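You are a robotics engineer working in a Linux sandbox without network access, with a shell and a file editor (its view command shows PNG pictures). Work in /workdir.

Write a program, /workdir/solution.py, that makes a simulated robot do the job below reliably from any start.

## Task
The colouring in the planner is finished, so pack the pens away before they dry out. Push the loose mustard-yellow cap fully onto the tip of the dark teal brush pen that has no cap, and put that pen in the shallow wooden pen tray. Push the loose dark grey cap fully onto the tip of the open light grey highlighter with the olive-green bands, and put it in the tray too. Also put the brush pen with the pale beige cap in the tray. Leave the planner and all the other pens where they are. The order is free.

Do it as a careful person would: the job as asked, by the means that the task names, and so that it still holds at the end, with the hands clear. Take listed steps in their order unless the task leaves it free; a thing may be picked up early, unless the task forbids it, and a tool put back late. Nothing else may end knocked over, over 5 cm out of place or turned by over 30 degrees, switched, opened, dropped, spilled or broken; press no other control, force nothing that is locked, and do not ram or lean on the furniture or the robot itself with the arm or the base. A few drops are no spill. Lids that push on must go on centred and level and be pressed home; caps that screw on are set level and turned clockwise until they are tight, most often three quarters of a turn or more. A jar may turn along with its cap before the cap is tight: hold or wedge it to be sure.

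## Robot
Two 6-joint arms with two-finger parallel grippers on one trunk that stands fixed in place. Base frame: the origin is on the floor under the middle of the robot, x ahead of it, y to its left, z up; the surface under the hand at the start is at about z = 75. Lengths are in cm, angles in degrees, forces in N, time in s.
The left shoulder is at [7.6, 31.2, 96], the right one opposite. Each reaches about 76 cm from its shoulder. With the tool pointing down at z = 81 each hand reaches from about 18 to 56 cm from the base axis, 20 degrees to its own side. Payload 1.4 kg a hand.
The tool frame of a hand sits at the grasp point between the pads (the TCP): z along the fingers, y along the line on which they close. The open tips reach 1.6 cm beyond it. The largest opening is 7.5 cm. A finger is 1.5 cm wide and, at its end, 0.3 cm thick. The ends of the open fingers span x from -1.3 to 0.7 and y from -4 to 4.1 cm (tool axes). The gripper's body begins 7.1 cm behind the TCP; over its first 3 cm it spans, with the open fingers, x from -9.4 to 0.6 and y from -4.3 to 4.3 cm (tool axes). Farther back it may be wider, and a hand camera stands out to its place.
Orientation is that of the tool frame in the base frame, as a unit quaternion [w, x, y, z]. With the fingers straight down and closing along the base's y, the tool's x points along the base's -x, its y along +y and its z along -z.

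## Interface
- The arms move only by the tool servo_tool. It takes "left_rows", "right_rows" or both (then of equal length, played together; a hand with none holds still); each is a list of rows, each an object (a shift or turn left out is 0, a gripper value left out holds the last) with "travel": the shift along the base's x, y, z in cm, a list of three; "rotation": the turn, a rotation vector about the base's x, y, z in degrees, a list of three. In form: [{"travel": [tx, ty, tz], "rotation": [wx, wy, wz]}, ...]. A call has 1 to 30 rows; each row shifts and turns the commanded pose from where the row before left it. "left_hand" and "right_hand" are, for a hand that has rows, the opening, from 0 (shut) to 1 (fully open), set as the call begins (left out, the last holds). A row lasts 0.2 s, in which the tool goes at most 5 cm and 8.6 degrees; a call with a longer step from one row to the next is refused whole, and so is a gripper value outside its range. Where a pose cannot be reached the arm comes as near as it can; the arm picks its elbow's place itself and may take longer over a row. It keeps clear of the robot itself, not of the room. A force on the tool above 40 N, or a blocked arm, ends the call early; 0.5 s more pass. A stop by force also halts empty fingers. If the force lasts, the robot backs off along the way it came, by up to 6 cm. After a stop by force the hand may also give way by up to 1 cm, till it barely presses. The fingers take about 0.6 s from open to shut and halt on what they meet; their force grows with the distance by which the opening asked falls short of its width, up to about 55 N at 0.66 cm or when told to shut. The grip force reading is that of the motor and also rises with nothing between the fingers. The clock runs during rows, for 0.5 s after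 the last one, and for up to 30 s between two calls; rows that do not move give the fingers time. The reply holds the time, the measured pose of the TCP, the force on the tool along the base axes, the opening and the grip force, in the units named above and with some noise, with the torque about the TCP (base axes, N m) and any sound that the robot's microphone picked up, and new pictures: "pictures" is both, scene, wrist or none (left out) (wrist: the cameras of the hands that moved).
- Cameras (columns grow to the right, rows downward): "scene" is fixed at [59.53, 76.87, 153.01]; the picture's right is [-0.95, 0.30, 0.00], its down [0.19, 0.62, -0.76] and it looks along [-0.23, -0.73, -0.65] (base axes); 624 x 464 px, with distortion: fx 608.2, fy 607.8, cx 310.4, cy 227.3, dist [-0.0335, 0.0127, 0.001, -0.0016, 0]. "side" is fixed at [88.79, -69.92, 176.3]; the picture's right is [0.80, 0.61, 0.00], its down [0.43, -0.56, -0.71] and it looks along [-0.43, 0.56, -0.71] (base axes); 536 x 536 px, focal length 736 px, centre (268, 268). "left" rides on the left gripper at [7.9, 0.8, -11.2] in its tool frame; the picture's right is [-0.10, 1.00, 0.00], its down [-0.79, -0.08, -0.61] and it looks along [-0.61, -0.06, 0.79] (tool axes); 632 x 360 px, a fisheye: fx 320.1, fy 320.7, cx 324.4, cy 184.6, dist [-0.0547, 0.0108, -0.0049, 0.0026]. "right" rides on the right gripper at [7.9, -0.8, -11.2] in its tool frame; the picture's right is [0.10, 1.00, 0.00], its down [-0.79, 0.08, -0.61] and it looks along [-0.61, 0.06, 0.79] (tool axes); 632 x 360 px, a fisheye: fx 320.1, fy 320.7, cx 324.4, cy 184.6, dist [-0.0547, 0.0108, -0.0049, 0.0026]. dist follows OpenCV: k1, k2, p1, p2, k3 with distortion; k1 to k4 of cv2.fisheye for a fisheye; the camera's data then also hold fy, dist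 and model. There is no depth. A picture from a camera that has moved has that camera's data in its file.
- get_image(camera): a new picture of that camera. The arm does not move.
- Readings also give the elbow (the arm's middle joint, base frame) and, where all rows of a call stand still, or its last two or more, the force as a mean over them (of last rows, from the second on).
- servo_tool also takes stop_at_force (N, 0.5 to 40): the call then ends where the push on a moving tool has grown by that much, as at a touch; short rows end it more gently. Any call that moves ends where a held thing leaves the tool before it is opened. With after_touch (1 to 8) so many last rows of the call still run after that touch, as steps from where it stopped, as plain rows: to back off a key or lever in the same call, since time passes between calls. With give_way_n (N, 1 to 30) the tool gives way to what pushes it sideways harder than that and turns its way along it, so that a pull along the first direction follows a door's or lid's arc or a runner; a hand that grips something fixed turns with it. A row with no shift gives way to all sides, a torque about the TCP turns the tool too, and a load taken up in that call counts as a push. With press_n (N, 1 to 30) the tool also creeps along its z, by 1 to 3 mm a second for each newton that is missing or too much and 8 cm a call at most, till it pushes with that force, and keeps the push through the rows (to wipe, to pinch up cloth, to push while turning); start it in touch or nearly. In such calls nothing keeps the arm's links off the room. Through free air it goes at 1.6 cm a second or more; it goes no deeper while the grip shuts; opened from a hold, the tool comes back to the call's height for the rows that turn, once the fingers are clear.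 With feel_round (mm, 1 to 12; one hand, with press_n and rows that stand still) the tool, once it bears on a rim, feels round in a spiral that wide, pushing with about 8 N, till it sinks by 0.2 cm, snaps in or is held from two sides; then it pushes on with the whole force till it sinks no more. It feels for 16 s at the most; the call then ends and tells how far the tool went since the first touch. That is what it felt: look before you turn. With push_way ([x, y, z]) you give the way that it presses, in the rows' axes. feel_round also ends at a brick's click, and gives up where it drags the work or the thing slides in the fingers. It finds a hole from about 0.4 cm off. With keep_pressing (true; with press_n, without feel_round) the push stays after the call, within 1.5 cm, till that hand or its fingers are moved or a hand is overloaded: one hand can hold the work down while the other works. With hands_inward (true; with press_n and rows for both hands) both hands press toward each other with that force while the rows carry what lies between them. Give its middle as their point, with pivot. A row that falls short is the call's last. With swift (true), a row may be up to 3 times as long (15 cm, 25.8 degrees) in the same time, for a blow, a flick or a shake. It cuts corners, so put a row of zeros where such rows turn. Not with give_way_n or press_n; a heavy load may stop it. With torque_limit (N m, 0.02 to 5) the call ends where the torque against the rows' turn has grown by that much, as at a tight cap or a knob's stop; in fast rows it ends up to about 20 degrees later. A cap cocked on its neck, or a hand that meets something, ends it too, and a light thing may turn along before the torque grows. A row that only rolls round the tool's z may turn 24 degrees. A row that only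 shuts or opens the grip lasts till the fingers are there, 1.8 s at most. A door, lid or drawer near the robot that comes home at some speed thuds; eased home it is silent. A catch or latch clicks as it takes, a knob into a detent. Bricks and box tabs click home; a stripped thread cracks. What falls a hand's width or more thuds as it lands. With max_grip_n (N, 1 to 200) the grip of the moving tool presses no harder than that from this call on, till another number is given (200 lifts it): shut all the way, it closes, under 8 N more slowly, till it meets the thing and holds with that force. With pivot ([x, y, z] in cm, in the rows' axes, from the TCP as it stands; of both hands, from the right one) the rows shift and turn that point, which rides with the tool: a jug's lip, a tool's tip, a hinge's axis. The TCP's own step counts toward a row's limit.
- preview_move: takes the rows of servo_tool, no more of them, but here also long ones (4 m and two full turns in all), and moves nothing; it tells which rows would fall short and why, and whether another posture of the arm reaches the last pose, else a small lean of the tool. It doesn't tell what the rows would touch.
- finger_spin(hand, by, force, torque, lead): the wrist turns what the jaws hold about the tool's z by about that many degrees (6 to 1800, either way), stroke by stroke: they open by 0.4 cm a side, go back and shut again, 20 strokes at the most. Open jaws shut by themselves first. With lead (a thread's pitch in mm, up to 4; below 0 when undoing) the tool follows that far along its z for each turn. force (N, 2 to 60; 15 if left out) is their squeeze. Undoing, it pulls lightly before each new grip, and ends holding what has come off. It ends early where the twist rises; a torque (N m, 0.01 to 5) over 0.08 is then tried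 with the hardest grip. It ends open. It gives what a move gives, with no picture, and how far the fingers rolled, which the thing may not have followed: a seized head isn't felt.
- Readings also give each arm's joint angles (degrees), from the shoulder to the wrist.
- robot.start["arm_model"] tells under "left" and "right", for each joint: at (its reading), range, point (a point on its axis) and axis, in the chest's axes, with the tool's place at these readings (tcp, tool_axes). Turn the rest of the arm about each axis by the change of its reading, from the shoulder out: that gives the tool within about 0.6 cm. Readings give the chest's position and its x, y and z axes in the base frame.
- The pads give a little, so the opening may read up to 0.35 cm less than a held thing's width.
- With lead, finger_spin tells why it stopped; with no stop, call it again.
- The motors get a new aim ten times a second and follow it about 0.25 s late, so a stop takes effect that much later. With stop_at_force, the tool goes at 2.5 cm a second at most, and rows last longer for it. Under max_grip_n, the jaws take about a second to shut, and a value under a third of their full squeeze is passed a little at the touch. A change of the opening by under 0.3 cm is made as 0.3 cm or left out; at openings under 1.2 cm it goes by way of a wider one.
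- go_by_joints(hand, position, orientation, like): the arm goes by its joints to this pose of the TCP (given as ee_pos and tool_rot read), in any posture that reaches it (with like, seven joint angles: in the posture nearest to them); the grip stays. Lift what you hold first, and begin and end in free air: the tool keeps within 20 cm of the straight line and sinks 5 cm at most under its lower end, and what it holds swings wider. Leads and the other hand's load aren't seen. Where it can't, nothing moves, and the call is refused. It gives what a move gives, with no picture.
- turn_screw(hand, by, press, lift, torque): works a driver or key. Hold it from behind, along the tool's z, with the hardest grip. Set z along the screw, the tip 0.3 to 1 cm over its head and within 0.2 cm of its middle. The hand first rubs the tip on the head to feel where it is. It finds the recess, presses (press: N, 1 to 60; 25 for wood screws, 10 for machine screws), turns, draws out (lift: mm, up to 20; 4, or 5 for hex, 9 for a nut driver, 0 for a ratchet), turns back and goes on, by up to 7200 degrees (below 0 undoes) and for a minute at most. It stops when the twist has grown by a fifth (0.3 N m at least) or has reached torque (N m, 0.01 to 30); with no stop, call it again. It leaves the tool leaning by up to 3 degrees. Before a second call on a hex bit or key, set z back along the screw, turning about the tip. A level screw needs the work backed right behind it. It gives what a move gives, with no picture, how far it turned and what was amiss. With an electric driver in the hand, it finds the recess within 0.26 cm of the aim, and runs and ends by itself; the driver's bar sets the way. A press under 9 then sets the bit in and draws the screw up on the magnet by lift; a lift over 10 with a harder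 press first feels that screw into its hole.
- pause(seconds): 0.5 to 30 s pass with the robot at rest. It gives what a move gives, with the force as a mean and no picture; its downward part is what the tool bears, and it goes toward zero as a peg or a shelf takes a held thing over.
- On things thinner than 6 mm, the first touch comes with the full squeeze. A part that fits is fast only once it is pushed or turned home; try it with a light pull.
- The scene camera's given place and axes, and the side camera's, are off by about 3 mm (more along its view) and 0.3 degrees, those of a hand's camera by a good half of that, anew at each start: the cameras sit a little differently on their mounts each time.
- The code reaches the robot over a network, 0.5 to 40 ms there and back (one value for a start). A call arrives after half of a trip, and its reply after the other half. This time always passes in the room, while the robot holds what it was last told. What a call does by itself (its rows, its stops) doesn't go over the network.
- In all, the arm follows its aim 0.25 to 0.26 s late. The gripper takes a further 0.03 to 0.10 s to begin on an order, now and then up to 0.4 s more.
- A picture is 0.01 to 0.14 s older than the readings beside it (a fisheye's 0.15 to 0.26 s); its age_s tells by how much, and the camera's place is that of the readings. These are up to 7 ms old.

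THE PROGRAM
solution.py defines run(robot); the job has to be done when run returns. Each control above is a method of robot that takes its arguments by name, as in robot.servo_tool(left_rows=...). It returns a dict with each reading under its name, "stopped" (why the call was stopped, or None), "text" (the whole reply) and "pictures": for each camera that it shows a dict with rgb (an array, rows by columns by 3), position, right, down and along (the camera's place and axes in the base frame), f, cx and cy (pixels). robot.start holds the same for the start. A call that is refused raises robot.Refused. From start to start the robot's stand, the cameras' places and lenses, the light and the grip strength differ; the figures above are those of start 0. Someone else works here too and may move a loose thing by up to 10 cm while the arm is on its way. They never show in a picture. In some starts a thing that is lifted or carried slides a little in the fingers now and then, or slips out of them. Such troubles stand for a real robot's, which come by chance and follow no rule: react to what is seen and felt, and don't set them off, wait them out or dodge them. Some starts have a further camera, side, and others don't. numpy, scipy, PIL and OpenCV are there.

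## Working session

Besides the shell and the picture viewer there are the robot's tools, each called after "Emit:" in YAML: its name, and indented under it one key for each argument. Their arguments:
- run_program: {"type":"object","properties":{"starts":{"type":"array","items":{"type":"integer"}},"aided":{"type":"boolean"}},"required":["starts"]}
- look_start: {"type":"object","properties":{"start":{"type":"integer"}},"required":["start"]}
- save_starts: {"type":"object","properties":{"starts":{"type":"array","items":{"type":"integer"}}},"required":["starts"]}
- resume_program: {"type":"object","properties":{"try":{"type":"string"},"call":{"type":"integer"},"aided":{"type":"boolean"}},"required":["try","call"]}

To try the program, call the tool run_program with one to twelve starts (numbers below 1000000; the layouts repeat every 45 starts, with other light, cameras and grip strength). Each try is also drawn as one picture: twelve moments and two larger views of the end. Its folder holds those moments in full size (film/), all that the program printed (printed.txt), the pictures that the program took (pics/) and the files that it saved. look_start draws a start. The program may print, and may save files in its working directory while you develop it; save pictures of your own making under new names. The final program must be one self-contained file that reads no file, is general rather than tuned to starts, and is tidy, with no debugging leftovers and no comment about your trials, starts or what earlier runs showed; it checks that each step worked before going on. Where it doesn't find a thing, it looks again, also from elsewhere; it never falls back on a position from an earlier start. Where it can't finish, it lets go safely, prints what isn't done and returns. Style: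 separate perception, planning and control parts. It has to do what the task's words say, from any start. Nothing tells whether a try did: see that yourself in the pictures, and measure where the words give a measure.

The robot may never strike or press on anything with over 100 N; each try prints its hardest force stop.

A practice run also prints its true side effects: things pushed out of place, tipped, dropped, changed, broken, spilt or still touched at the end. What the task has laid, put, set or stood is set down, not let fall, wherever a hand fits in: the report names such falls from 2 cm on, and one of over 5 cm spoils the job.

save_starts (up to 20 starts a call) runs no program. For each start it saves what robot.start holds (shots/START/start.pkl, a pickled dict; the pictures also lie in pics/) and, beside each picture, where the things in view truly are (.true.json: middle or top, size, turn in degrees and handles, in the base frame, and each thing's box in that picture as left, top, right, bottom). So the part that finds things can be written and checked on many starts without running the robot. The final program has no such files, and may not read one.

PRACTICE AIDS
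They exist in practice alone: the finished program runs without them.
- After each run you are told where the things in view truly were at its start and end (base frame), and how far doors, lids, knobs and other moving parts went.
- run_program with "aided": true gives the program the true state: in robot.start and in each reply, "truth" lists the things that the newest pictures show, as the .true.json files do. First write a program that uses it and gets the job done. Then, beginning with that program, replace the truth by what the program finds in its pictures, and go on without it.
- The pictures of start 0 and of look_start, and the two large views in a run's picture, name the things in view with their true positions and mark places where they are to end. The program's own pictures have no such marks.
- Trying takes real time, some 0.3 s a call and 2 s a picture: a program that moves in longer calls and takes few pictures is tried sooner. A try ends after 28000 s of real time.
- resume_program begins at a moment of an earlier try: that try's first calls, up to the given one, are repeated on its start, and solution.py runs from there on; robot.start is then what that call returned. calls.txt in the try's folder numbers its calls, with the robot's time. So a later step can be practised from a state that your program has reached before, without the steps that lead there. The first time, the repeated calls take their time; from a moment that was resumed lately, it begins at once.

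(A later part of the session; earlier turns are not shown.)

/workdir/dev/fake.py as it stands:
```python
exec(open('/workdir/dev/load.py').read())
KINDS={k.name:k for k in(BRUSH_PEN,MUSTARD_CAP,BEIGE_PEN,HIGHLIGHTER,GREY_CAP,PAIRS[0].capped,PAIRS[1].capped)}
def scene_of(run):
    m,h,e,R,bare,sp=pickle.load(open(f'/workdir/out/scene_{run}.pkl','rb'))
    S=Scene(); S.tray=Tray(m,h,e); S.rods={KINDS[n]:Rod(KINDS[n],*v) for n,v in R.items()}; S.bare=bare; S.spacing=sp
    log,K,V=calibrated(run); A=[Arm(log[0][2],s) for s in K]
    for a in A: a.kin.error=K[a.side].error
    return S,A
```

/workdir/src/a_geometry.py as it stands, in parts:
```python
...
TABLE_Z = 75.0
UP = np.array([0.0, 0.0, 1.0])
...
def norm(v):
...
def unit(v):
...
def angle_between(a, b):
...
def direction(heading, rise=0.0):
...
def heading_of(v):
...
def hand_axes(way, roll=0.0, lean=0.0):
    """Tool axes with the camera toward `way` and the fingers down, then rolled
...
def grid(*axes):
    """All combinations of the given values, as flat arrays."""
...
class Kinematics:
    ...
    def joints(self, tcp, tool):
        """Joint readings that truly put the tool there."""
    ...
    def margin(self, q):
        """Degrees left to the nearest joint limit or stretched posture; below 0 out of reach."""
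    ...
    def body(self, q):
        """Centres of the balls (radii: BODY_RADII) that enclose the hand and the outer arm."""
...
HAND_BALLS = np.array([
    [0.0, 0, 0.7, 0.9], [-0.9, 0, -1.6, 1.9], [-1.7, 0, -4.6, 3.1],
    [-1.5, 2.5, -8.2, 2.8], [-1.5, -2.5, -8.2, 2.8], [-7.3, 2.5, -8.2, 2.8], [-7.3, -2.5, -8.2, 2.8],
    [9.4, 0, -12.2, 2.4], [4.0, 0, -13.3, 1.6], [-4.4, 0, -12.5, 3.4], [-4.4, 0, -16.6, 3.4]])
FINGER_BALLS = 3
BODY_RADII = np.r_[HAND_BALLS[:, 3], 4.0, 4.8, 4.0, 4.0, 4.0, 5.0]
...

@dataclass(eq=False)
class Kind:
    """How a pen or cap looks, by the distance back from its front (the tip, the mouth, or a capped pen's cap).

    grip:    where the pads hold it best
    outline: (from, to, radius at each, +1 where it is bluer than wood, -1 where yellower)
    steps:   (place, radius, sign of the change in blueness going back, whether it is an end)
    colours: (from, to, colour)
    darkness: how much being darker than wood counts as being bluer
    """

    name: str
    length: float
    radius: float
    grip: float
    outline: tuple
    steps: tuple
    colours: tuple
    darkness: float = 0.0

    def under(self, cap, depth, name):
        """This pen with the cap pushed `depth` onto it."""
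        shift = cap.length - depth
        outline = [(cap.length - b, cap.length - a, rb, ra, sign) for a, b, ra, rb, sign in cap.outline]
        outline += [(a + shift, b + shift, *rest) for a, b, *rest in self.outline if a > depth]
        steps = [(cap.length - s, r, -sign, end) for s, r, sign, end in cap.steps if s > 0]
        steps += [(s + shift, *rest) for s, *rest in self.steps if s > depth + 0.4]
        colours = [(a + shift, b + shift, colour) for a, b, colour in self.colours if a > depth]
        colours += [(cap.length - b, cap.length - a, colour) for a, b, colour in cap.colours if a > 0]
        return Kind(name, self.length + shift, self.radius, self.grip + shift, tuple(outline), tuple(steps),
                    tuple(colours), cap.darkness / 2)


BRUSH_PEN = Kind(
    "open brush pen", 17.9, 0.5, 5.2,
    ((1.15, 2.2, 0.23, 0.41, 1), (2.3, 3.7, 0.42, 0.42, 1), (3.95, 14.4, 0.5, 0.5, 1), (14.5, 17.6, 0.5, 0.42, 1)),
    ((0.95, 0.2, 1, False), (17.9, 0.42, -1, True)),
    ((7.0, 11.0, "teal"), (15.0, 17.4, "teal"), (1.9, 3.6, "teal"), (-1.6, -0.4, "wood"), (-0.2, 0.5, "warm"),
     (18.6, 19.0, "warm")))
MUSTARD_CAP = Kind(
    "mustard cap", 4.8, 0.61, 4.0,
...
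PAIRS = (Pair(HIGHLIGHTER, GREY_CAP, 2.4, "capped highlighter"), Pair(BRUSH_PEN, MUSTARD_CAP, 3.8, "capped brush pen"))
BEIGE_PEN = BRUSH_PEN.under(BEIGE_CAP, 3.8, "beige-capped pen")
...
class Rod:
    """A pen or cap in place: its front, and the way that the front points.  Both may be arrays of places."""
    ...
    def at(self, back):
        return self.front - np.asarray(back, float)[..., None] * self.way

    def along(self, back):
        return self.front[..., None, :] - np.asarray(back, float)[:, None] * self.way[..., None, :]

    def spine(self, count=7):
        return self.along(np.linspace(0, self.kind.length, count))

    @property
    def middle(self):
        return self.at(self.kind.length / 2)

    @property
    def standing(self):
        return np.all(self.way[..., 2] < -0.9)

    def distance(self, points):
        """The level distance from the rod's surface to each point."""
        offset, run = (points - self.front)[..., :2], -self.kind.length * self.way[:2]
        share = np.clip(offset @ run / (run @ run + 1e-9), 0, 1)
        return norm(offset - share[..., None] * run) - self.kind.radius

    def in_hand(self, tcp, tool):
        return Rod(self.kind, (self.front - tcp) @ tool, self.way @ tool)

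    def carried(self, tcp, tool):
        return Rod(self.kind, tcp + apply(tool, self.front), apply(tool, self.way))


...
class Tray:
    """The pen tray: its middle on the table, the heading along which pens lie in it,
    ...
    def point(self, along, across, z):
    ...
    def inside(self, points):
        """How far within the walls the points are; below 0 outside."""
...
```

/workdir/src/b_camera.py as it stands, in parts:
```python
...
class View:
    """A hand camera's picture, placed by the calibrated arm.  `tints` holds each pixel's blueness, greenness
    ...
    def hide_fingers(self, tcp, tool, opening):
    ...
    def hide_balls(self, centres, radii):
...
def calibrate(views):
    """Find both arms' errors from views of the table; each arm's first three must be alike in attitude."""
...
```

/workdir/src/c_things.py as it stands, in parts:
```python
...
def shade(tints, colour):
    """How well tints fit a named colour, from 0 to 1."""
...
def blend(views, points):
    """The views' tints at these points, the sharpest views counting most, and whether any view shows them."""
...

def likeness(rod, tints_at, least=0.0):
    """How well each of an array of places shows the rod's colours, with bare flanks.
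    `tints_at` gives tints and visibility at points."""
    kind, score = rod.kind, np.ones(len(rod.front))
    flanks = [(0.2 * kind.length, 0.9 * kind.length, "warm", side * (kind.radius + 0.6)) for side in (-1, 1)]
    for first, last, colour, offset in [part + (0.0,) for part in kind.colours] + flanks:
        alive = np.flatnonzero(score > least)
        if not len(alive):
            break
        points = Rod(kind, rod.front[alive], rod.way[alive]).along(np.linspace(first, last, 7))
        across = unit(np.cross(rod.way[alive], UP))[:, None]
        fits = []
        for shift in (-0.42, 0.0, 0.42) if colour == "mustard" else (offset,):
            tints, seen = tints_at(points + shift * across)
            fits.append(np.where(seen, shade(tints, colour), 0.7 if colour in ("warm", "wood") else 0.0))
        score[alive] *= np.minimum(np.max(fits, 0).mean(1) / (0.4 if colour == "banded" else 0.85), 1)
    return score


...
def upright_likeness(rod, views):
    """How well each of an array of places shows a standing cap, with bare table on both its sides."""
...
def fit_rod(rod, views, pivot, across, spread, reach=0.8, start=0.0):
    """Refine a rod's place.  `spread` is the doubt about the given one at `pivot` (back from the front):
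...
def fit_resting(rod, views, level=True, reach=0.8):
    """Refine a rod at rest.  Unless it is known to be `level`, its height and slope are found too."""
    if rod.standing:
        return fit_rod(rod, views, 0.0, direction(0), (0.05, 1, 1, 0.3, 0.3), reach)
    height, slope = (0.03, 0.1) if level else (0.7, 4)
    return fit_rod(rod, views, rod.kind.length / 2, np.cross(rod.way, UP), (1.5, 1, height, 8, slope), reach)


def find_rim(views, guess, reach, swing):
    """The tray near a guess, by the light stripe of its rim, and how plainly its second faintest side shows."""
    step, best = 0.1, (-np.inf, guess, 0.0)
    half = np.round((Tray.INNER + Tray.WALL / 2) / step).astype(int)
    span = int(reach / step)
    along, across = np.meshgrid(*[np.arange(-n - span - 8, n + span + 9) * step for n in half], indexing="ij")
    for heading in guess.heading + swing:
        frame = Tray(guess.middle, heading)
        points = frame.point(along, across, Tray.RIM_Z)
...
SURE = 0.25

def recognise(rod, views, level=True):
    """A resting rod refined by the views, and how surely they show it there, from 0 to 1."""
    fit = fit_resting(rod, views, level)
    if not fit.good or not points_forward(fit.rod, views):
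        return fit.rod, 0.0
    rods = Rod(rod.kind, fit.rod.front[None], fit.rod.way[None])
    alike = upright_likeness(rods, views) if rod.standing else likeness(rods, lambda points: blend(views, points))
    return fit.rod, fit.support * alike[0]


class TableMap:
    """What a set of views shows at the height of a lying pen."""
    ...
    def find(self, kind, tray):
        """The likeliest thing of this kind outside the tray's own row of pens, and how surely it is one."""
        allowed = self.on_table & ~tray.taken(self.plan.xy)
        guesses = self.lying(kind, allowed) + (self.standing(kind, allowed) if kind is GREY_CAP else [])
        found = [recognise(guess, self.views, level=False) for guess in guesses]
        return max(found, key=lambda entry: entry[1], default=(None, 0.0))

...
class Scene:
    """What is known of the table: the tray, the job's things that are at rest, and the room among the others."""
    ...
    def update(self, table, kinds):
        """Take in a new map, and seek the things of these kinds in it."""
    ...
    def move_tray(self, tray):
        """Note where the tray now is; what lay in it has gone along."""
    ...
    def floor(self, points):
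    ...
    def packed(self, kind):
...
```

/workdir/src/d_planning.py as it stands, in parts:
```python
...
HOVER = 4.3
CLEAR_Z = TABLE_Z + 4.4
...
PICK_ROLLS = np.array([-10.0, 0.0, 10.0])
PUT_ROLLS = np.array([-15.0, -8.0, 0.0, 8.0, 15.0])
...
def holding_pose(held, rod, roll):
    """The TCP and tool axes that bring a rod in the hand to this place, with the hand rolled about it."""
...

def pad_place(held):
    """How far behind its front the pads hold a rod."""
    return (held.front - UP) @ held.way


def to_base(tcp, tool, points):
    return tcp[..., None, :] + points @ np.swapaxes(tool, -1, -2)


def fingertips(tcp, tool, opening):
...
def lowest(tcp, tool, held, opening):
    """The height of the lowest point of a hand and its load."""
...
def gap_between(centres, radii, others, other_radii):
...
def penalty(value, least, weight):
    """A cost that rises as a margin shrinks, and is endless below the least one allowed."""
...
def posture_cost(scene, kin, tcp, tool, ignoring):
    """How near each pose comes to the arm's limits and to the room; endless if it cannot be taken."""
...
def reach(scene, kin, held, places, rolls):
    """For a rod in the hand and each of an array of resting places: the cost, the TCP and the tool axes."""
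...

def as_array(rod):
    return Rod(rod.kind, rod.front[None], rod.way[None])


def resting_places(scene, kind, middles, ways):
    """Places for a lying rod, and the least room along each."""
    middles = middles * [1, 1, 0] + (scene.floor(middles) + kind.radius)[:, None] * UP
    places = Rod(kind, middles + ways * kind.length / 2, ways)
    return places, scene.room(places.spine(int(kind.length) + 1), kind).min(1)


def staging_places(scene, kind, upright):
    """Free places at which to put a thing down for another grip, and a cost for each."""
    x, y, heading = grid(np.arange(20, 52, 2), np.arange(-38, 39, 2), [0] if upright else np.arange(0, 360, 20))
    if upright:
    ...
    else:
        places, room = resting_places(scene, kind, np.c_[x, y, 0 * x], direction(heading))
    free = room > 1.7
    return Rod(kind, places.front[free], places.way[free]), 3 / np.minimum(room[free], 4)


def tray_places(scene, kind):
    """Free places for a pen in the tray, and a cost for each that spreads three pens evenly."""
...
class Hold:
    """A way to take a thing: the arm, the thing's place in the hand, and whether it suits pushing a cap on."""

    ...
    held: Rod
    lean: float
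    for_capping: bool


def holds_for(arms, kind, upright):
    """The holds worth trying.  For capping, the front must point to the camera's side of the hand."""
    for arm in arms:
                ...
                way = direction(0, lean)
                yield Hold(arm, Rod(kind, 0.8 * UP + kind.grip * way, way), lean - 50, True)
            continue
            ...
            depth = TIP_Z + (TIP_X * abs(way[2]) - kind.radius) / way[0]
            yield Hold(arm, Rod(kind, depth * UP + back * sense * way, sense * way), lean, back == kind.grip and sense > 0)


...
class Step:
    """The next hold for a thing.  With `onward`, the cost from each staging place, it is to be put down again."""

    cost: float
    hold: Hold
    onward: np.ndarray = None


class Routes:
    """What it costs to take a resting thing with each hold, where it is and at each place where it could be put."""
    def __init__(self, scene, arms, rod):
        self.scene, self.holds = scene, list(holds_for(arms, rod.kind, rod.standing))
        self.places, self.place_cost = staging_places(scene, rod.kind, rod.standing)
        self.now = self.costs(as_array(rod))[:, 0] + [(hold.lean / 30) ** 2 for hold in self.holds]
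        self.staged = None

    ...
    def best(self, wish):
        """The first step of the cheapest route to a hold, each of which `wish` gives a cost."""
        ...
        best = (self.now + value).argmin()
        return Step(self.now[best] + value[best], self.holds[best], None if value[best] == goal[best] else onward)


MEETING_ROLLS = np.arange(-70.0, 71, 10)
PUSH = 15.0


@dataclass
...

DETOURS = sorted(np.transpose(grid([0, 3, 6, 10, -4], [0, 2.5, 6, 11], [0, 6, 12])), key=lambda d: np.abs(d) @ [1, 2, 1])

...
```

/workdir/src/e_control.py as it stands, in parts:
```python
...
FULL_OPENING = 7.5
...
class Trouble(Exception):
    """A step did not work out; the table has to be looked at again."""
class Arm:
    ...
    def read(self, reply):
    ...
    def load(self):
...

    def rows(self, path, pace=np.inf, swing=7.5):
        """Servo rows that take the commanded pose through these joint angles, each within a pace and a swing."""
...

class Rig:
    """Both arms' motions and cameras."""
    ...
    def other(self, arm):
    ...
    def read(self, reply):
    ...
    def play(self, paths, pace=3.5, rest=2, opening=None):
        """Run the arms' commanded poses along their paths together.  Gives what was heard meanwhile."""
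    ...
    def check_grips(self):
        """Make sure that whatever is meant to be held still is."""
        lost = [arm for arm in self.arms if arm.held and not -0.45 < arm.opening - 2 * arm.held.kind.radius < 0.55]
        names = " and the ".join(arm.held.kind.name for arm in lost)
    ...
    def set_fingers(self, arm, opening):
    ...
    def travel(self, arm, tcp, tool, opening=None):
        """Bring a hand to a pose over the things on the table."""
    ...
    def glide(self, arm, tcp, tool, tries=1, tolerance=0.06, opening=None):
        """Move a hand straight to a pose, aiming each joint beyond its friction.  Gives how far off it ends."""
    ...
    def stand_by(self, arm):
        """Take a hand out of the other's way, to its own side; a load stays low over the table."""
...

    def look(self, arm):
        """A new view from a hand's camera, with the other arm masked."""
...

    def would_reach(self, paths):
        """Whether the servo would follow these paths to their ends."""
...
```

```bash
cd /workdir; python3 - <<'EOF'
p='/workdir/src/d_planning.py'; s=open(p).read()
s=s.replace('''def staging_places(scene, kind, upright):
    """Free places at which to put a thing down for another grip, and a cost for each."""''','''def staging_places(scene, rod, upright):
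    """Free places at which to put a thing down for another grip, and a cost for each."""
    kind = rod.kind''')
s=s.replace('''    free = room > 1.7
    return Rod(kind, places.front[free], places.way[free]), 3 / np.minimum(room[free], 4)''','''    cost = penalty(np.minimum(room, 4), 1.7, 4) + 0.02 * norm(places.middle - rod.middle) + 3 * upright
    free = np.isfinite(cost)
    return Rod(kind, places.front[free], places.way[free]), cost[free]''')
s=s.replace("staging_places(scene, rod.kind, rod.standing)","staging_places(scene, rod, rod.standing)")
s=s.replace('''    """A way to take a thing: the arm, the thing's place in the hand, and whether it suits pushing a cap on."""''','''    """A way to take a thing: the arm, the thing's place in the hand, and a cost for the hand's lean."""''')
s=s.replace('''    lean: float
    for_capping: bool
''','''    cost: float
''')
s=s.replace('''    """The holds worth trying.  For capping, the front must point to the camera's side of the hand."""''','''    """The holds worth trying."""''')
s=s.replace("kind.grip * way, way), lean - 50, True)","kind.grip * way, way), (lean - 50) / 20)")
s=s.replace("sense * way), lean, back == kind.grip and sense > 0)","sense * way), (lean / 30) ** 2)")
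s=s.replace("[(hold.lean / 30) ** 2 for hold in self.holds]","[hold.cost for hold in self.holds]")
s=s.replace('''@dataclass
class Step:''','''def capping_cost(held, pair):
    """How well a hold suits pushing the cap on: the front must be free, and on the camera's side of the hand."""
    back = pad_place(held)
    least, most = (pair.depth + 0.95, held.kind.grip + 2.5) if held.kind is pair.pen else (1.9, held.kind.length)
    fits = held.kind in (pair.pen, pair.cap) and held.way[0] > 0 and least < back < most
    return 2 * abs(back - held.kind.grip) if fits else np.inf


@dataclass
class Step:''')
a=s.index('@dataclass\nclass Meeting'); b=s.index('DETOURS =')
s=s[:a]+'''@dataclass
class Meeting:
    """Where pen and cap are brought together: the pen's tip, its direction, and the rolls of both hands.
    The pen's hand has role 0, the cap's has role 1."""

    tip: np.ndarray
    way: np.ndarray
    rolls: tuple

    def push(self, role):
        return self.way * (1 - 2 * role)

    def pose(self, held, role, gap=0.0):
        """A hand's pose with its load's front this far short of the meeting point."""
        return holding_pose(held, Rod(held.kind, self.tip - gap * self.push(role), self.push(role)), self.rolls[role])


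def pushing_cost(scene, arm, meeting, role, gap):
    """The cost of each of an array of meetings for one arm: its limits, the strain of the push,
    the height, and whether its camera sees the meeting against bare wood."""
    kin, (tcp, tool) = arm.kin, meeting.pose(arm.held, role, gap)
    q = kin.joints(tcp, tool)
    cost = np.full(q.shape[:-1], np.inf)
    fine = (kin.margin(q) > 5) & (kin.margin(kin.joints(*meeting.pose(arm.held, role, STAND_OFF * role))) > 4)
    tcp, tool, q = tcp[fine], tool[fine], q[fine]
    way, tip = (np.broadcast_to(v, fine.shape + (3,))[fine] for v in (meeting.push(role), meeting.tip))
    strain = kin.strain(q, PUSH * way, tip)
    eye = to_base(tcp + gap * way, tool, np.array([[7.9, 0, -11.2]]))
    rays = tip[:, None] + np.array([-4.0, -2, 0, 2, 4])[:, None] * way[:, None] - eye
    behind = eye + rays * (TABLE_Z - eye[..., 2:]) / np.minimum(rays[..., 2:], -1e-3)
    cost[fine] = (posture_cost(scene, kin, tcp, tool, None) + penalty(kin.margin(q + 1.3 * strain), 1, 4)
                  + penalty(lowest(tcp, tool, arm.held, 3.0) - Tray.RIM_Z, 1.0, 1)
                  + (np.abs(strain).max(-1) / 13) ** 4 + np.clip(1.5 - scene.room(behind), 0, 1.5).sum(-1))
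    return cost


def plan_meetings(scene, arms, pair):
    """Meetings for the pen's arm and the cap's arm, the best first."""
    x, y, z, heading, rise = grid(np.arange(22, 47, 3), np.arange(-30, 31, 3), TABLE_Z + np.array([4.6, 7]),
                                  np.arange(0, 360, 15), [-15, 0, 15])
    free = scene.room(np.c_[x, y, z]) > 2.5
    tips, ways, gaps = np.c_[x, y, z][free], direction(heading, rise)[free], (0.0, -pair.depth)
    everywhere = Meeting(tips[:, None], ways[:, None], (MEETING_ROLLS,) * 2)
    costs = [pushing_cost(scene, arm, everywhere, role, gaps[role]) for role, arm in enumerate(arms)]

    sample = Meeting(np.zeros(3), direction(0), (MEETING_ROLLS[:, None], MEETING_ROLLS[None]))
    hands = [to_base(*sample.pose(arm.held, role, gaps[role]), HAND_BALLS[:, :3]) for role, arm in enumerate(arms)]
    apart = np.abs(MEETING_ROLLS[:, None] + MEETING_ROLLS)
    together = penalty(gap_between(hands[0], HAND_BALLS[:, 3], hands[1], HAND_BALLS[:, 3]), 0.3, 1)
    together += np.where(apart >= 50, ((apart - 90) / 25) ** 2, np.inf)

    usable = np.flatnonzero(np.isfinite(costs[0].min(1) + costs[1].min(1)))
    total = (costs[0] + 0.3 * (tips[:, 2:] - TABLE_Z))[usable, :, None] + costs[1][usable, None] + together
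    for index in np.argsort(total, axis=None)[:3000]:
        place, first, second = np.unravel_index(index, total.shape)
        meeting = Meeting(tips[usable[place]], ways[usable[place]], (MEETING_ROLLS[first], MEETING_ROLLS[second]))
        if np.isfinite(total.flat[index]) and arms_stay_apart(arms, meeting, gaps):
            yield meeting


def arms_stay_apart(arms, meeting, gaps):
    """Whether the arms keep clear of each other at a meeting, and so do the poses that they aim for in the push."""
    bodies = []
    for role, arm in enumerate(arms):
        q = arm.kin.joints(*meeting.pose(arm.held, role, gaps[role]))
        strain = arm.kin.strain(q, PUSH * meeting.push(role), meeting.tip)
        bodies.append(arm.kin.body(q + np.array([0, 0.6, 1.2])[:, None] * strain)[:, FINGER_BALLS:])
    radii = BODY_RADII[FINGER_BALLS:]
    return (gap_between(bodies[0], radii, bodies[1], radii) > [1.0, 0.0, -0.5]).all()


'''+s[b:]
s=s.replace("PUSH = 15.0\n","PUSH = 15.0\nSTAND_OFF = 3.5\n")
open(p,'w').write(s)

p='/workdir/src/c_things.py'; s=open(p).read()
s=s.replace('''def likeness(rod, tints_at, least=0.0):
    """How well each of an array of places shows the rod's colours, with bare flanks.
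    `tints_at` gives tints and visibility at points."""''','''def likeness(rod, tints_at, least=0.0, unseen=0.0):
    """How well each of an array of places shows the rod's colours, with bare flanks.
    `tints_at` gives tints and visibility at points; a hidden part of the rod counts as `unseen`."""''')
s=s.replace('0.7 if colour in ("warm", "wood") else 0.0))','max(unseen, 0.7 * (colour in ("warm", "wood")))))')
s=s.replace('''def recognise(rod, views, level=True):
    """A resting rod refined by the views, and how surely they show it there, from 0 to 1."""
    fit = fit_resting(rod, views, level)''','''def recognise(rod, views):
    """A resting rod refined by the views, and how surely they show it there, from 0 to 1.
    One view is taken for a close look at a known thing: it need not show all of it, and tells nothing of its height."""
    close = len(views) == 1
    fit = fit_resting(rod, views, close)''')
s=s.replace('''    rods = Rod(rod.kind, fit.rod.front[None], fit.rod.way[None])
    alike = upright_likeness(rods, views) if rod.standing else likeness(rods, lambda points: blend(views, points))
    return fit.rod, fit.support * alike[0]''','''    if rod.standing:
        return fit.rod, fit.support * upright_likeness(fit.rod.as_array, views)[0]
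    return fit.rod, fit.support * likeness(fit.rod.as_array, lambda points: blend(views, points), unseen=0.85 * close)[0]''')
s=s.replace(", level=False)",")")
s=s.replace('''def find_rim(''','''def fit_held(held, tcp, tool, views, reach=1.0):
    """Refine a rod that the pads hold; it may have slid along itself or swung between them."""
    doubt = (1.0, 0.06, 0.2, 0.7, 3.0) if len(views) == 1 else (1.0, 0.2, 0.4, 1.5, 4.0)
    return fit_rod(held.carried(tcp, tool), views, held.pad_place, tool[:, 1], doubt, reach)


def is_bare(view, place):
    """Whether the view shows nothing but wood where a rod is to lie."""
    points = place.spine(15)[:, None] + np.array([-0.5, 0.0, 0.5])[:, None] * unit(np.cross(place.way, UP))
    tints, seen = blend([view], points)
    return ((shade(tints, "warm") < 0.5) & seen).sum() < 4


def find_rim(''')
open(p,'w').write(s)

p='/workdir/src/d_planning.py'; s=open(p).read()
a=s.index('def pad_place(held)'); b=s.index('def to_base'); s=s[:a]+s[b:]
a=s.index('def as_array(rod)'); b=s.index('def resting_places'); s=s[:a]+s[b:]
s=s.replace('pad_place(held)','held.pad_place').replace('as_array(rod)','rod.as_array')
open(p,'w').write(s)
p='/workdir/src/a_geometry.py'; s=open(p).read()
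s=s.replace('''    def distance(self, points):''','''    @property
    def as_array(self):
        return Rod(self.kind, self.front[None], self.way[None])

    @property
    def pad_place(self):
        """For a rod in tool axes: how far behind its front the pads hold it."""
        return (self.front - UP) @ self.way

    def pick(self, index):
        return Rod(self.kind, self.front[index], self.way[index])

    def distance(self, points):''')
open(p,'w').write(s)
EOF
cat > src/f_job.py <<'EOF'


# ======================================================================
# The job
# ======================================================================

# The left hand's places for looking the table over, as (TCP, heading, roll, lean); the right hand's are mirrored.
SURVEY = (((25, 30, 97), 180, 0, 5), ((38, 26, 96), 180, 0, 0), ((33, 6, 95), 170, 0, 0),
          ((33, -14, 86), 30, -50, 0), ((34, 24, 89), 110, 0, 0), ((47, 22, 91), 175, 0, -15), ((34, 20, 89), 250, 0, 0))
SURVEY_SHIFTS = ((0, 0, 0), (-2, 5, -3), (1, 2, -5), (-1, 10, -2))
ATTEMPTS = 6


class Hands:
    """The skills: taking a thing, putting it down and pushing a cap on, each checked by sight and feel."""

    def __init__(self, rig, scene):
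        self.rig, self.scene = rig, scene

    def pose_at(self, arm, held, place, rolls):
        """The best pose for a hand whose load is at a resting place, with the fingertips not below the floor."""
        cost, tcp, tool = (value[0] for value in reach(self.scene, arm.kin, held, place.as_array, rolls))
        if not np.isfinite(cost):
            raise Trouble(f"the {place.kind.name} is out of the {arm.side} hand's reach there")
        tips = fingertips(tcp, tool, 2 * held.kind.radius)[:, 2].min()
        return tcp + max(self.scene.floor(place.middle) - tips, 0) * UP, tool

    def spot(self, arm, rod):
        """Look closely at a resting thing and note just where it is."""
        self.scene.rods.pop(rod.kind, None)
        rod, sureness = recognise(rod, [self.rig.look(arm)])
        if sureness < SURE:
            raise Trouble(f"the {rod.kind.name} does not show where it was")
        self.scene.rods[rod.kind] = rod
        return rod

    def sight_load(self, arm, views):
        """Note how a thing now sits in the hand."""
        fit = fit_held(arm.held, *arm.pose, views)
        if fit.good:
            arm.held = fit.rod.in_hand(*arm.pose)
        return fit

    def take(self, hold):
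        rig, arm, held = self.rig, hold.arm, hold.held
        rod = self.scene.rods[held.kind]
        rig.stand_by(rig.other(arm))
        tcp, tool = self.pose_at(arm, held, rod, PICK_ROLLS)
        rig.travel(arm, tcp + HOVER * UP, tool, FULL_OPENING)
        rod = self.spot(arm, rod)
        tcp, tool = self.pose_at(arm, held, rod, PICK_ROLLS)
        room = self.scene.room(rod.at(held.pad_place), rod.kind)
        rig.glide(arm, tcp + 2.2 * UP, tool, tries=2, tolerance=0.15, opening=5.0)
        rod = self.spot(arm, rod)
        tcp, tool = self.pose_at(arm, held, rod, PICK_ROLLS)
        rig.glide(arm, tcp + 1.5 * UP, tool, tries=2, tolerance=0.15, opening=np.clip(2 * room - 1.3, 1.9, 3.2))
        if rig.glide(arm, tcp - 0.15 * UP, tool)[2] > 0.65:
            raise Trouble(f"the fingers do not get down beside the {rod.kind.name}")
        rig.set_fingers(arm, 0.0)
        arm.held = self.scene.rods.pop(rod.kind).in_hand(*arm.pose).centred
        rig.check_grips()
        rig.shift(arm, HOVER * UP)
        self.sight_load(arm, [rig.look(arm)])

    def sight_place(self, arm, place):
        """Look at the load and at its place, which goes along with the tray if it is in it."""
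        view, tray = self.rig.look(arm), self.scene.tray
        self.sight_load(arm, [view])
        view.hide_balls(arm.load.spine(25), np.full(25, 0.9))
        if tray.inside(place.middle) > 0:
            found, plain = find_rim([view], tray, 1.2, np.arange(-1.5, 1.6, 0.5))
            if plain < 0.05:
                raise Trouble("the tray does not show where it was")
            self.scene.move_tray(found)
            place = place.in_hand(*tray.frame).carried(*found.frame)
        if not is_bare(view, place):
            raise Trouble(f"the place for the {place.kind.name} is not free")
        return place

    def put(self, arm, place):
        rig = self.rig
        rig.stand_by(rig.other(arm))
        tcp, tool = self.pose_at(arm, arm.held, place, PUT_ROLLS)
        rig.travel(arm, tcp + HOVER * UP, tool)
        place = self.sight_place(arm, place)
        tcp, tool = self.pose_at(arm, arm.held, place, PUT_ROLLS)
        rig.glide(arm, tcp + 2.2 * UP, tool, tries=2, tolerance=0.1)
        place = self.sight_place(arm, place)
        tcp, tool = self.pose_at(arm, arm.held, place, PUT_ROLLS)
        rig.glide(arm, tcp + 1.5 * UP, tool, tries=3)
        if rig.glide(arm, tcp - 0.15 * UP, tool)[2] > 0.7:
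            raise Trouble(f"the {place.kind.name} does not go down")
        self.let_go(arm)
        self.scene.rods[place.kind] = place
        rig.shift(arm, HOVER * UP)
        rig.set_fingers(arm, FULL_OPENING)
        self.spot(arm, place)

    def let_go(self, arm, wider=0.8):
        held, arm.held = arm.held, None
        self.rig.set_fingers(arm, 2 * held.kind.radius + wider)

    def sight_both(self, arms):
        """The pen and the cap as both hands' cameras show them."""
        views = [self.rig.look(arm) for arm in arms]
        for arm in arms:
            fit = self.sight_load(arm, views)
            if not fit.good or fit.lengths.min() < 0.7:
                raise Trouble(f"the {arm.held.kind.name} does not show well to both cameras")
        return arms[0].load, arms[1].load

    def line_up(self, arms, meeting):
        """Bring the cap's mouth just in front of the pen's tip, on its axis."""
        rig, (pen_arm, cap_arm) = self.rig, arms
        rig.stand_by(cap_arm)
        rig.travel(pen_arm, *meeting.pose(pen_arm.held, 0))
        rig.travel(cap_arm, *meeting.pose(cap_arm.held, 1, STAND_OFF))
        self.sight_both(arms)
        rig.glide(pen_arm, *meeting.pose(pen_arm.held, 0), tries=2, tolerance=0.2)
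        for gap in (1.6, 0.9, 0.5, 0.3, 0.3, 0.3, 0.3):
            pen = pen_arm.load
            rig.glide(cap_arm, *Meeting(pen.front, pen.way, meeting.rolls).pose(cap_arm.held, 1, gap), tries=3)
            pen, cap = self.sight_both(arms)
            if gap < 0.6 and norm(np.cross(cap.front - pen.front, pen.way)) < 0.08 and angle_between(pen.way, -cap.way) < 2.5:
                return Meeting(pen.front, pen.way, meeting.rolls)
        raise Trouble(f"the {cap.kind.name} does not line up with its pen")

    def press(self, arms, meeting, rest, force):
        """Let the hands push toward each other with a force, or pull if it is below 0.  Gives what was heard."""
        paths = {arm: [q + arm.kin.strain(q, force * meeting.push(role), meeting.tip)]
                 for role, (arm, q) in enumerate(zip(arms, rest))}
        heard = self.rig.play(paths, pace=1.0, rest=2)
        self.rig.check_grips()
        return heard

    def push_on(self, arms, pair):
        """Push the cap in one hand onto the pen in the other; the pen's hand ends with the capped pen."""
        rig, (pen_arm, cap_arm) = self.rig, arms
        meeting = next(plan_meetings(self.scene, arms, pair), None)
        if meeting is None:
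            raise Trouble(f"there is no place to bring the {pair.cap.name} to its pen")
        meeting = self.line_up(arms, meeting)
        for depth in (0.6, 1.4, pair.depth - 0.1):
            rig.glide(cap_arm, *meeting.pose(cap_arm.held, 1, -depth), tries=2, tolerance=0.1)
        rest = [arm.q for arm in arms]
        for force in (3, 6, 8, 10, 12, 14, 16, 18):
            if "snap" in self.press(arms, meeting, rest, force):
                break
        for share in (0.6, 0.3, 0.0):
            self.press(arms, meeting, rest, share * force)
        before = (cap_arm.load.front - pen_arm.load.front) @ meeting.way
        self.press(arms, meeting, rest, -2.5)
        parted = (cap_arm.load.front - pen_arm.load.front) @ meeting.way - before
        self.press(arms, meeting, rest, 0.0)
        if parted > 0.6:
            rig.glide(cap_arm, *meeting.pose(cap_arm.held, 1, STAND_OFF))
            raise Trouble(f"the {pair.cap.name} is not fast")
        pen = pen_arm.held
        pen_arm.held = Rod(pair.capped, pen.at(pair.depth - pair.cap.length), pen.way)
        self.let_go(cap_arm, 2.0)
        rig.shift(cap_arm, -3.5 * cap_arm.pose[1][:, 2])


class Job:
    """What to do next, by what is known of the table and what the hands hold."""

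    def __init__(self, robot):
        self.scene = Scene()
        self.rig = Rig(robot, self.scene)
        self.hands = Hands(self.rig, self.scene)
        self.surveys, self.calibrated, self.capped = 0, False, set()

    def holder(self, kind):
        return next((arm for arm in self.rig.arms if arm.held and arm.held.kind is kind), None)

    def survey(self):
        """Look the table over with the empty hands, each time from other places."""
        shift, views = SURVEY_SHIFTS[self.surveys % len(SURVEY_SHIFTS)], []
        self.surveys += 1
        for arm in [arm for arm in self.rig.arms if not arm.held]:
            self.rig.stand_by(self.rig.other(arm))
            for tcp, heading, roll, lean in SURVEY:
                tool = hand_axes(direction(heading * arm.sign), roll * arm.sign, lean)
                self.rig.travel(arm, np.add(tcp, shift) * [1, arm.sign, 1], tool, FULL_OPENING)
                views.append(self.rig.look(arm))
        if not self.calibrated:
            self.calibrated = calibrate(views) > 300
            if not self.calibrated:
                raise Trouble("the hands' views of the table do not agree")
        kinds = [BEIGE_PEN]
        for pair in PAIRS:
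            kinds += [pair.capped] if pair in self.capped else [pair.pen, pair.cap]
        if views:
            self.scene.update(TableMap(views), [kind for kind in kinds if not self.holder(kind)])
        if self.scene.tray is None:
            raise Trouble("the tray is not found")

    def routes(self, kind):
        if kind not in self.scene.rods:
            raise Trouble(f"the {kind.name} is not found")
        return Routes(self.scene, [arm for arm in self.rig.arms if not arm.held], self.scene.rods[kind])

    def put_aside(self, arm, places=None, costs=None):
        """Put a hand's load down at the cheapest of these places, or else at a free one near by."""
        if places is None:
            places, costs = staging_places(self.scene, arm.load, arm.held.way[2] > 0.65)
        costs = costs + reach(self.scene, arm.kin, arm.held, places, PUT_ROLLS)[0]
        if not np.isfinite(costs.min(initial=np.inf)):
            raise Trouble(f"there is no place to put the {arm.held.kind.name} down")
        self.hands.put(arm, places.pick(costs.argmin()))

    def advance(self, step):
        if not np.isfinite(step.cost):
            raise Trouble(f"the {step.hold.held.kind.name} cannot be reached")
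        self.hands.take(step.hold)
        if step.places is not None:
            self.put_aside(step.hold.arm, step.places, step.onward)

    def cap(self, pair):
        """One step toward a capped pen."""
        arms = self.holder(pair.pen), self.holder(pair.cap)
        unsuited = [arm for arm in self.rig.arms if arm.held and not np.isfinite(capping_cost(arm.held, pair))]
        if unsuited:
            return self.put_aside(unsuited[0])
        if all(arms):
            self.hands.push_on(arms, pair)
            return self.capped.add(pair)
        free = [arm for arm in self.rig.arms if not arm.held]
        routes = [self.routes(kind) for kind in (pair.cap, pair.pen) if not self.holder(kind)]
        options = [[route.best(lambda hold: capping_cost(hold.held, pair) if hold.arm is arm else np.inf)
                    for route, arm in zip(routes, order)] for order in (free, free[::-1])]
        steps = min(options, key=lambda steps: sum(step.cost for step in steps))
        if any(arms) and not np.isfinite(steps[0].cost):
            return self.put_aside(arms[0] or arms[1])
        self.advance(min(steps, key=lambda step: step.places is None))

    def pack(self, kind):
        """One step toward a capped pen in the tray."""
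        strays = [arm for arm in self.rig.arms if arm.held and arm.held.kind is not kind]
        if strays:
            return self.put_aside(strays[0])
        arm, (places, costs) = self.holder(kind), tray_places(self.scene, kind)

        def packing_cost(hold):
            return (reach(self.scene, hold.arm.kin, hold.held, places, PUT_ROLLS)[0] + costs).min()

        if arm is None:
            self.advance(self.routes(kind).best(packing_cost))
        elif np.isfinite(packing_cost(arm)):
            self.put_aside(arm, places, costs)
        else:
            self.put_aside(arm)

    def recover(self):
        """After trouble: note what has been lost, and raise both hands."""
        for arm in self.rig.arms:
            if arm.held and not arm.grips:
                arm.held = None
        for arm in self.rig.arms:
            lift = CLEAR_Z - lowest(*arm.pose, arm.held, arm.opening)
            if lift > 0.5:
                self.rig.shift(arm, lift * UP)

    def persist(self, done, step):
        """Take steps till something is done, looking the table over anew after each trouble."""
        troubles = 0
        for _ in range(4 * ATTEMPTS):
            try:
                if self.stale:
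                    self.recover()
                    self.survey()
                    self.stale = False
                if done():
                    return
                step()
            except Trouble as trouble:
                print(f"Trouble: {trouble}.")
                self.stale, troubles = True, troubles + 1
                if troubles == ATTEMPTS:
                    return

    def work(self):
        for pair in PAIRS:
            self.persist(lambda: pair in self.capped, lambda: self.cap(pair))
            if pair in self.capped:
                self.persist(lambda: self.scene.packed(pair.capped), lambda: self.pack(pair.capped))
        self.persist(lambda: self.scene.packed(BEIGE_PEN), lambda: self.pack(BEIGE_PEN))


def run(robot):
    job = Job(robot)
    job.stale = True
    job.work()
    for arm in job.rig.arms:
        job.rig.stand_by(arm)
EOF
python3 - <<'EOF'
p='/workdir/src/d_planning.py'; s=open(p).read()
s=s.replace('''    """The next hold for a thing.  With `onward`, the cost from each staging place, it is to be put down again."""

    cost: float
    hold: Hold
    onward''','''    """The next hold for a thing.  With `places` it is to be put down again; `onward` is the cost from each."""

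    cost: float
    hold: Hold
    places: Rod = None
    onward''')
s=s.replace('''        return Step(self.now[best] + value[best], self.holds[best], None if value[best] == goal[best] else onward)''','''        staging = (self.places, onward) if value[best] < goal[best] else ()
        return Step(self.now[best] + value[best], self.holds[best], *staging)''')
s=s.replace("Rod(kind, places.front[free], places.way[free]), cost[free]","places.pick(free), cost[free]")
open(p,'w').write(s)
p='/workdir/src/a_geometry.py'; s=open(p).read()
s=s.replace('''    def pick(self, index):''','''    @property
    def centred(self):
        """For a rod in tool axes: its place once the pads have closed on it."""
        way = unit(self.way * [1, 0, 1])
        return Rod(self.kind, self.at(self.pad_place) * [1, 0, 1] + self.pad_place * way, way)

    def pick(self, index):''')
open(p,'w').write(s)
p='/workdir/src/e_control.py'; s=open(p).read()
s=s.replace("if arm.held and not -0.45 < arm.opening - 2 * arm.held.kind.radius < 0.55]","if arm.held and not arm.grips]")
s=s.replace('''    def rows(self, path''','''    @property
    def grips(self):
        return -0.45 < self.opening - 2 * self.held.kind.radius < 0.55

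    def rows(self, path''')
open(p,'w').write(s)
EOF
cat > dev/tail.py <<'EOF'


# ---------------- development only
import pickle, time, traceback
np.set_printoptions(suppress=True, linewidth=200, precision=2)
VERBOSE = 1
_NAMES = {"open brush pen": "ochre brush pen", "mustard cap": "ochre pen cap", "open highlighter": "olive highlighter", "grey cap": "olive highlighter cap",
          "beige-capped pen": "sand brush pen", "capped highlighter": "olive highlighter", "capped brush pen": "ochre brush pen"}
class Rec:
    def __init__(s, robot): s.r = robot; s.start = robot.start; s.log = [('start', {}, robot.start)]; s.Refused = robot.Refused; s.notes = []
    def __getattr__(s, n):
        f = getattr(s.r, n)
        def g(**k):
            o = f(**k); s.log.append((n, k, o))
            m = [l for l in o['text'].split('\n') if not l.startswith(('left_', 'right_', 'chest', 'time', 'left joints', 'right joints', 'truth', 'Picture', 'picture'))]
            if n == 'servo_tool' and (o.get('stopped') or o.get('heard') or 'short' in o['text']): say('MSG', o.get('stopped'), o.get('heard'), str(m)[:300])
            return o
        return g
def say(*a, loud=False):
    line = f"[{len(REC.log)-1} t{REC.log[-1][2].get('time', 0):.0f}] " + ' '.join(str(x) for x in a)
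    REC.notes.append(line)
    if loud: print(line)
def _truth(name):
    for t in REC.log[-1][2].get('truth', []):
        if t['name'] == _NAMES.get(name, name) and 'centre' in t: return np.array(t['centre']), t.get('yaw'), t.get('tilt')
def _fmt(r): return f"{r.kind.name} mid {r.middle} hd {heading_of(r.way):.1f} rise {np.degrees(np.arcsin(r.way[2])):.1f}"
def _wrap(cls, name, after=None, before=None):
    f = getattr(cls, name) if cls else globals()[name]
    def g(*a, **k):
        if before: before(*a, **k)
        r = f(*a, **k)
        if after: after(r, *a, **k)
        return r
    if cls: setattr(cls, name, g)
    else: globals()[name] = g
def _snap(tag, job):
    STATES.append((len(REC.log) - 1, tag, pickle.dumps(dict(err=[a.kin.error for a in job.rig.arms], aim=[a.aim for a in job.rig.arms],
        held=[a.held and (a.held.kind.name, a.held.front, a.held.way) for a in job.rig.arms], tray=job.scene.tray and (job.scene.tray.middle, job.scene.tray.heading, job.scene.tray.edge),
        rods={k.name: (r.front, r.way) for k, r in job.scene.rods.items()}, bare=np.packbits(job.scene.bare), capped=[p in job.capped for p in PAIRS]))))
STATES = []
_wrap(Job, '__init__', after=lambda r, job, robot: globals().__setitem__('JOB', job))
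_wrap(Job, 'cap', before=lambda job, p: _snap('cap', job)); _wrap(Job, 'pack', before=lambda job, p: _snap('pack', job))
_wrap(Rig, 'look', after=lambda r, *a: _snap('look', JOB))
_wrap(None, 'calibrate', after=lambda r, v: say('calibrated', r))
_wrap(Job, 'survey', after=lambda r, job: say('survey', job.scene.tray, *['\n      ' + _fmt(x) for x in job.scene.rods.values()]))
_wrap(Hands, 'take', before=lambda s, h: say('TAKE', h.held.kind.name, h.arm.side, f'back {h.held.pad_place:.1f} way', h.held.way), after=lambda r, s, h: say(' width', h.arm.opening))
_wrap(Hands, 'put', before=lambda s, a, p: say('PUT', a.side, _fmt(p)))
_wrap(Hands, 'line_up', before=lambda s, a, m: say('MEET', a[0].side, m.tip, heading_of(m.way).round(), m.way[2].round(2), np.array(m.rolls)))
_wrap(None, 'recognise', after=lambda r, rod, v: len(v) == 1 and say(' spot', _fmt(r[0]), f'sure {r[1]:.2f}', 'moved', r[0].middle - rod.middle, 'T', _truth(rod.kind.name)))
_wrap(Hands, 'sight_load', after=lambda f, s, a, v: say(' load', _fmt(f.rod), f'sup {f.support:.2f}', f.lengths, f.anchors, 'in hand', a.held.at(a.held.pad_place), f'{a.held.pad_place:.2f}', a.held.way, 'T', _truth(f.rod.kind.name)))
_wrap(Hands, 'sight_both', after=lambda r, s, a: say(f'  gap {(r[1].front - r[0].front) @ r[0].way:.2f} miss {norm(np.cross(r[1].front - r[0].front, r[0].way)):.2f} skew {angle_between(r[0].way, -r[1].way):.1f}'))
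_wrap(None, 'find_rim', after=lambda r, v, g, *a: len(v) == 1 and say(' rim', r[0].middle, f'{r[0].heading:.1f} plain {r[1]:.2f}', r[0].middle - g.middle))
_wrap(Rig, 'glide', after=lambda r, s, a, *x, **k: VERBOSE > 1 and say('   glide', a.side, r))
_wrap(Hands, 'press', after=lambda r, s, a, m, rest, f: say(f'  press {f:.1f} gap {(a[1].load.front - a[0].load.front) @ m.way:.2f}', r, 'strain', *[np.abs(x.aim - x.q).max().round(1) for x in a], 'dq', *[np.abs(q - x.q).max().round(1) for x, q in zip(a, rest)]))
_wrap(Trouble, '__init__', before=lambda s, t: say('TROUBLE', t))
_run = run
def run(robot):
    global REC
    REC = Rec(robot); t = time.process_time()
    try: _run(REC)
    except Exception: say(traceback.format_exc(), loud=True)
    finally:
        say('end cpu', round(time.process_time() - t), loud=True)
        open('notes.txt', 'w').write('\n'.join(REC.notes) + '\n'); pickle.dump(REC.log, open('log.pkl', 'wb')); pickle.dump(STATES, open('states.pkl', 'wb'))
EOF
cat > dev/build.sh <<'EOF'
#!/bin/bash
cd /workdir; cat src/[a-f]_*.py "$@" > solution.py; python3 -m pyflakes solution.py 2>/dev/null | head; python3 -c "import ast;ast.parse(open('solution.py').read())"; wc -l solution.py
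EOF
chmod +x dev/build.sh; dev/build.sh dev/tail.py
cat > dev/t21.py <<'EOF'
exec(open('dev/fake.py').read())
for run in('010_start0','010_start6'):
    S,A=scene_of(run)
    for a in A:
        for sh in SURVEY_SHIFTS:
            print([int(a.kin.margin(a.kin.joints(np.add(t,sh)*[1,a.sign,1],hand_axes(direction(h*a.sign),r*a.sign,l)))) for t,h,r,l in SURVEY],end=' ')
        print()
EOF
python3 dev/t21.py
```

```text
1759 solution.py
[8, 10, 9, 36, 29, 32, 29] [15, 18, 20, 27, 37, 41, 37] [20, 20, 20, 35, 40, 41, 35] [13, 15, 19, 18, 35, 38, 35] 
[10, 13, 12, 35, 32, 35, 32] [17, 21, 23, 25, 36, 44, 35] [22, 23, 23, 34, 42, 44, 37] [15, 17, 21, 16, 37, 41, 37] 
[9, 11, 10, 34, 30, 33, 31] [16, 19, 21, 28, 36, 42, 35] [20, 21, 21, 33, 41, 43, 36] [14, 16, 20, 18, 36, 39, 36] 
[10, 12, 10, 29, 31, 34, 31] [17, 20, 22, 26, 36, 43, 35] [21, 22, 22, 27, 42, 43, 41] [15, 17, 21, 17, 37, 40, 37] 
```

Emit:
run_program:
  starts: [0]
  aided: true

```text
start 0: the program ran to its end; ended at 8 s after 3 calls; force stops 0; side effects: none; picture: runs/011_start0/film.png
truly, at the start (base frame, cm): ochre brush pen middle [54.0, 21.0, 75.5], turned -90.0 degrees; pen tray top [38.0, 0.0, 75.5], turned -90.0 degrees; olive highlighter middle [38.8, -23.0, 75.5], turned -90.0 degrees; sand brush pen middle [62.4, 16.0, 75.5], turned -114.0 degrees; brick brush pen middle [37.5, -1.7, 76.0], turned -90.0 degrees; mist brush pen middle [37.7, 0.3, 76.0], turned -90.0 degrees; cocoa brush pen middle [37.6, 2.4, 76.0], turned -90.0 degrees; pen tray middle [38.0, 0.0, 75.8], turned -90.0 degrees; sky brush pen middle [37.5, 4.4, 76.0], turned -90.0 degrees; plum brush pen middle [37.7, 6.5, 76.0], turned -90.0 degrees; coral brush pen middle [37.6, 8.5, 76.0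], turned -90.0 degrees; brick pen cap middle [45.0, -1.7, 76.1], turned -90.0 degrees; mist pen cap middle [45.2, 0.3, 76.1], turned -90.0 degrees; moss brush pen middle [37.5, 10.6, 76.0], turned -90.0 degrees; cocoa pen cap middle [45.1, 2.4, 76.1], turned -90.0 degrees; swatch card middle [56.0, 45.0, 75.0], its own corners [[51.6, 49.7, 75.0], [53.1, 39.3, 75.0], [60.4, 40.3, 75.0], [58.9, 50.7, 75.0]], 100% lying open
truly, at the end (base frame, cm): ochre brush pen middle [54.0, 21.0, 75.5], turned -90.0 degrees; pen tray top [38.0, 0.0, 75.5], turned -90.0 degrees; olive highlighter middle [38.8, -23.0, 75.5], turned -90.0 degrees; sand brush pen middle [62.4, 16.0, 75.5], turned -114.0 degrees; olive highlighter cap middle [45.0, -30.9, 76.8], turned -90.0 degrees; ochre pen cap middle [42.6, 28.0, 75.6], turned -90.0 degrees; eraser middle [53.0, -52.0, 75.6], turned -70.0 degrees; moss brush pen middle [37.5, 10.6, 76.0], turned -90.0 degrees; coral brush pen middle [37.6, 8.5, 76.0], turned -90.0 degrees; plum brush pen middle [37.7, 6.5, 76.0], turned -90.0 degrees; moss pen cap middle [45.0, 10.6, 76.1], turned -90.0 degrees; sky brush pen middle [37.5, 4.4, 76.0], turned -90.0 degrees; coral pen cap middle [45.1, 8.5, 76.1], turned -90.0 degrees; cocoa brush pen middle [37.6, 2.4, 76.0], turned -90.0 degrees; plum pen cap middle [45.2, 6.5, 76.1], turned -90.0 degrees; mist brush pen middle [37.7, 0.3, 76.0], turned -90.0 degrees
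truly, parts that move: label printer's power key slides from 0 (shut) to 2 (open) mm: -0 at the start, -0 to -0 on the way, -0 at the end; ink pad lid turns from 0 (shut) to 175 (open) degrees: -0 at the start, -0 to -0 on the way, -0 at the end
[3 t0] Traceback (most recent call last):
  File "solution.py", line 1755, in run
    try: _run(REC)
         ~~~~^^^^^
  File "solution.py", line 1693, in run
    job.work()
    ~~~~~~~~^^
  File "solution.py", line 1684, in work
    self.persist(lambda: pair in self.capped, lambda: self.cap(pair))
    ~~~~~~~~~~~~^^^^^^^^^^^^^^^^^^^^^^^^^^^^^^^^^^^^^^^^^^^^^^^^^^^^^
  File "solution.py", line 1671, in persist
    self.survey()
    ~~~~~~~~~~~^^
  File "solution.py", line 1726, in g
    r = f(*a, **k)
  File "solution.py", line 1585, in survey
    views.append(self.rig.look(arm))
                 ~~~~~~~~~~~~~^^^^^
  File "solution.py", line 1726, in g
    r = f(*a, **k)
  File "solution.py", line 1391, in look
    picture = self.read(self.robot.get_image(camera=arm.side))["pictures"][arm.side]
              ~~~~~~~~~^^^^^^^^^^^^^^^^^^^^^^^^^^^^^^^^^^^^^^^
  File "solution.py", line 1310, in read
    arm.read(reply)
    ~~~~~~~~^^^^^^^
  File "solution.py", line 1272, in read
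    tool = Rotation.from_quat(np.roll(reply[self.side + "_tool_rot"], -1)).as_matrix()
                                      ~~~~~^^^^^^^^^^^^^^^^^^^^^^^^^
KeyError: 'left_tool_rot'

[3 t0] end cpu 0
```

```bash
cd /workdir; python3 - <<'EOF'
p='/workdir/src/e_control.py'; s=open(p).read()
a=s.index('    def look(self, arm):'); b=s.index('    def would_reach')
s=s[:a]+'''    def look(self, *arms):
        """New views from these hands' cameras, each with the other arm masked."""
        reply = self.read(self.robot.servo_tool(**{arm.side + "_rows": [{}] for arm in arms}, pictures="wrist"))
        self.check_grips()
        views = [View(reply["pictures"][arm.side], arm.kin, arm.q, arm.opening) for arm in arms]
        for view, other in zip(views, map(self.other, arms)):
            view.hide_fingers(*other.pose, other.opening)
            view.hide_balls(other.kin.body(other.q)[FINGER_BALLS:], BODY_RADII[FINGER_BALLS:])
        return views

'''+s[b:]
open(p,'w').write(s)
p='/workdir/src/f_job.py'; s=open(p).read()
s=s.replace("recognise(rod, [self.rig.look(arm)])","recognise(rod, self.rig.look(arm))").replace("[rig.look(arm)]","rig.look(arm)")
s=s.replace("view, tray = self.rig.look(arm), self.scene.tray","view, tray = self.rig.look(arm)[0], self.scene.tray")
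s=s.replace("views = [self.rig.look(arm) for arm in arms]","views = self.rig.look(*arms)").replace("views.append(self.rig.look(arm))","views += self.rig.look(arm)")
open(p,'w').write(s)
EOF
dev/build.sh dev/tail.py
```

```text
1761 solution.py
```

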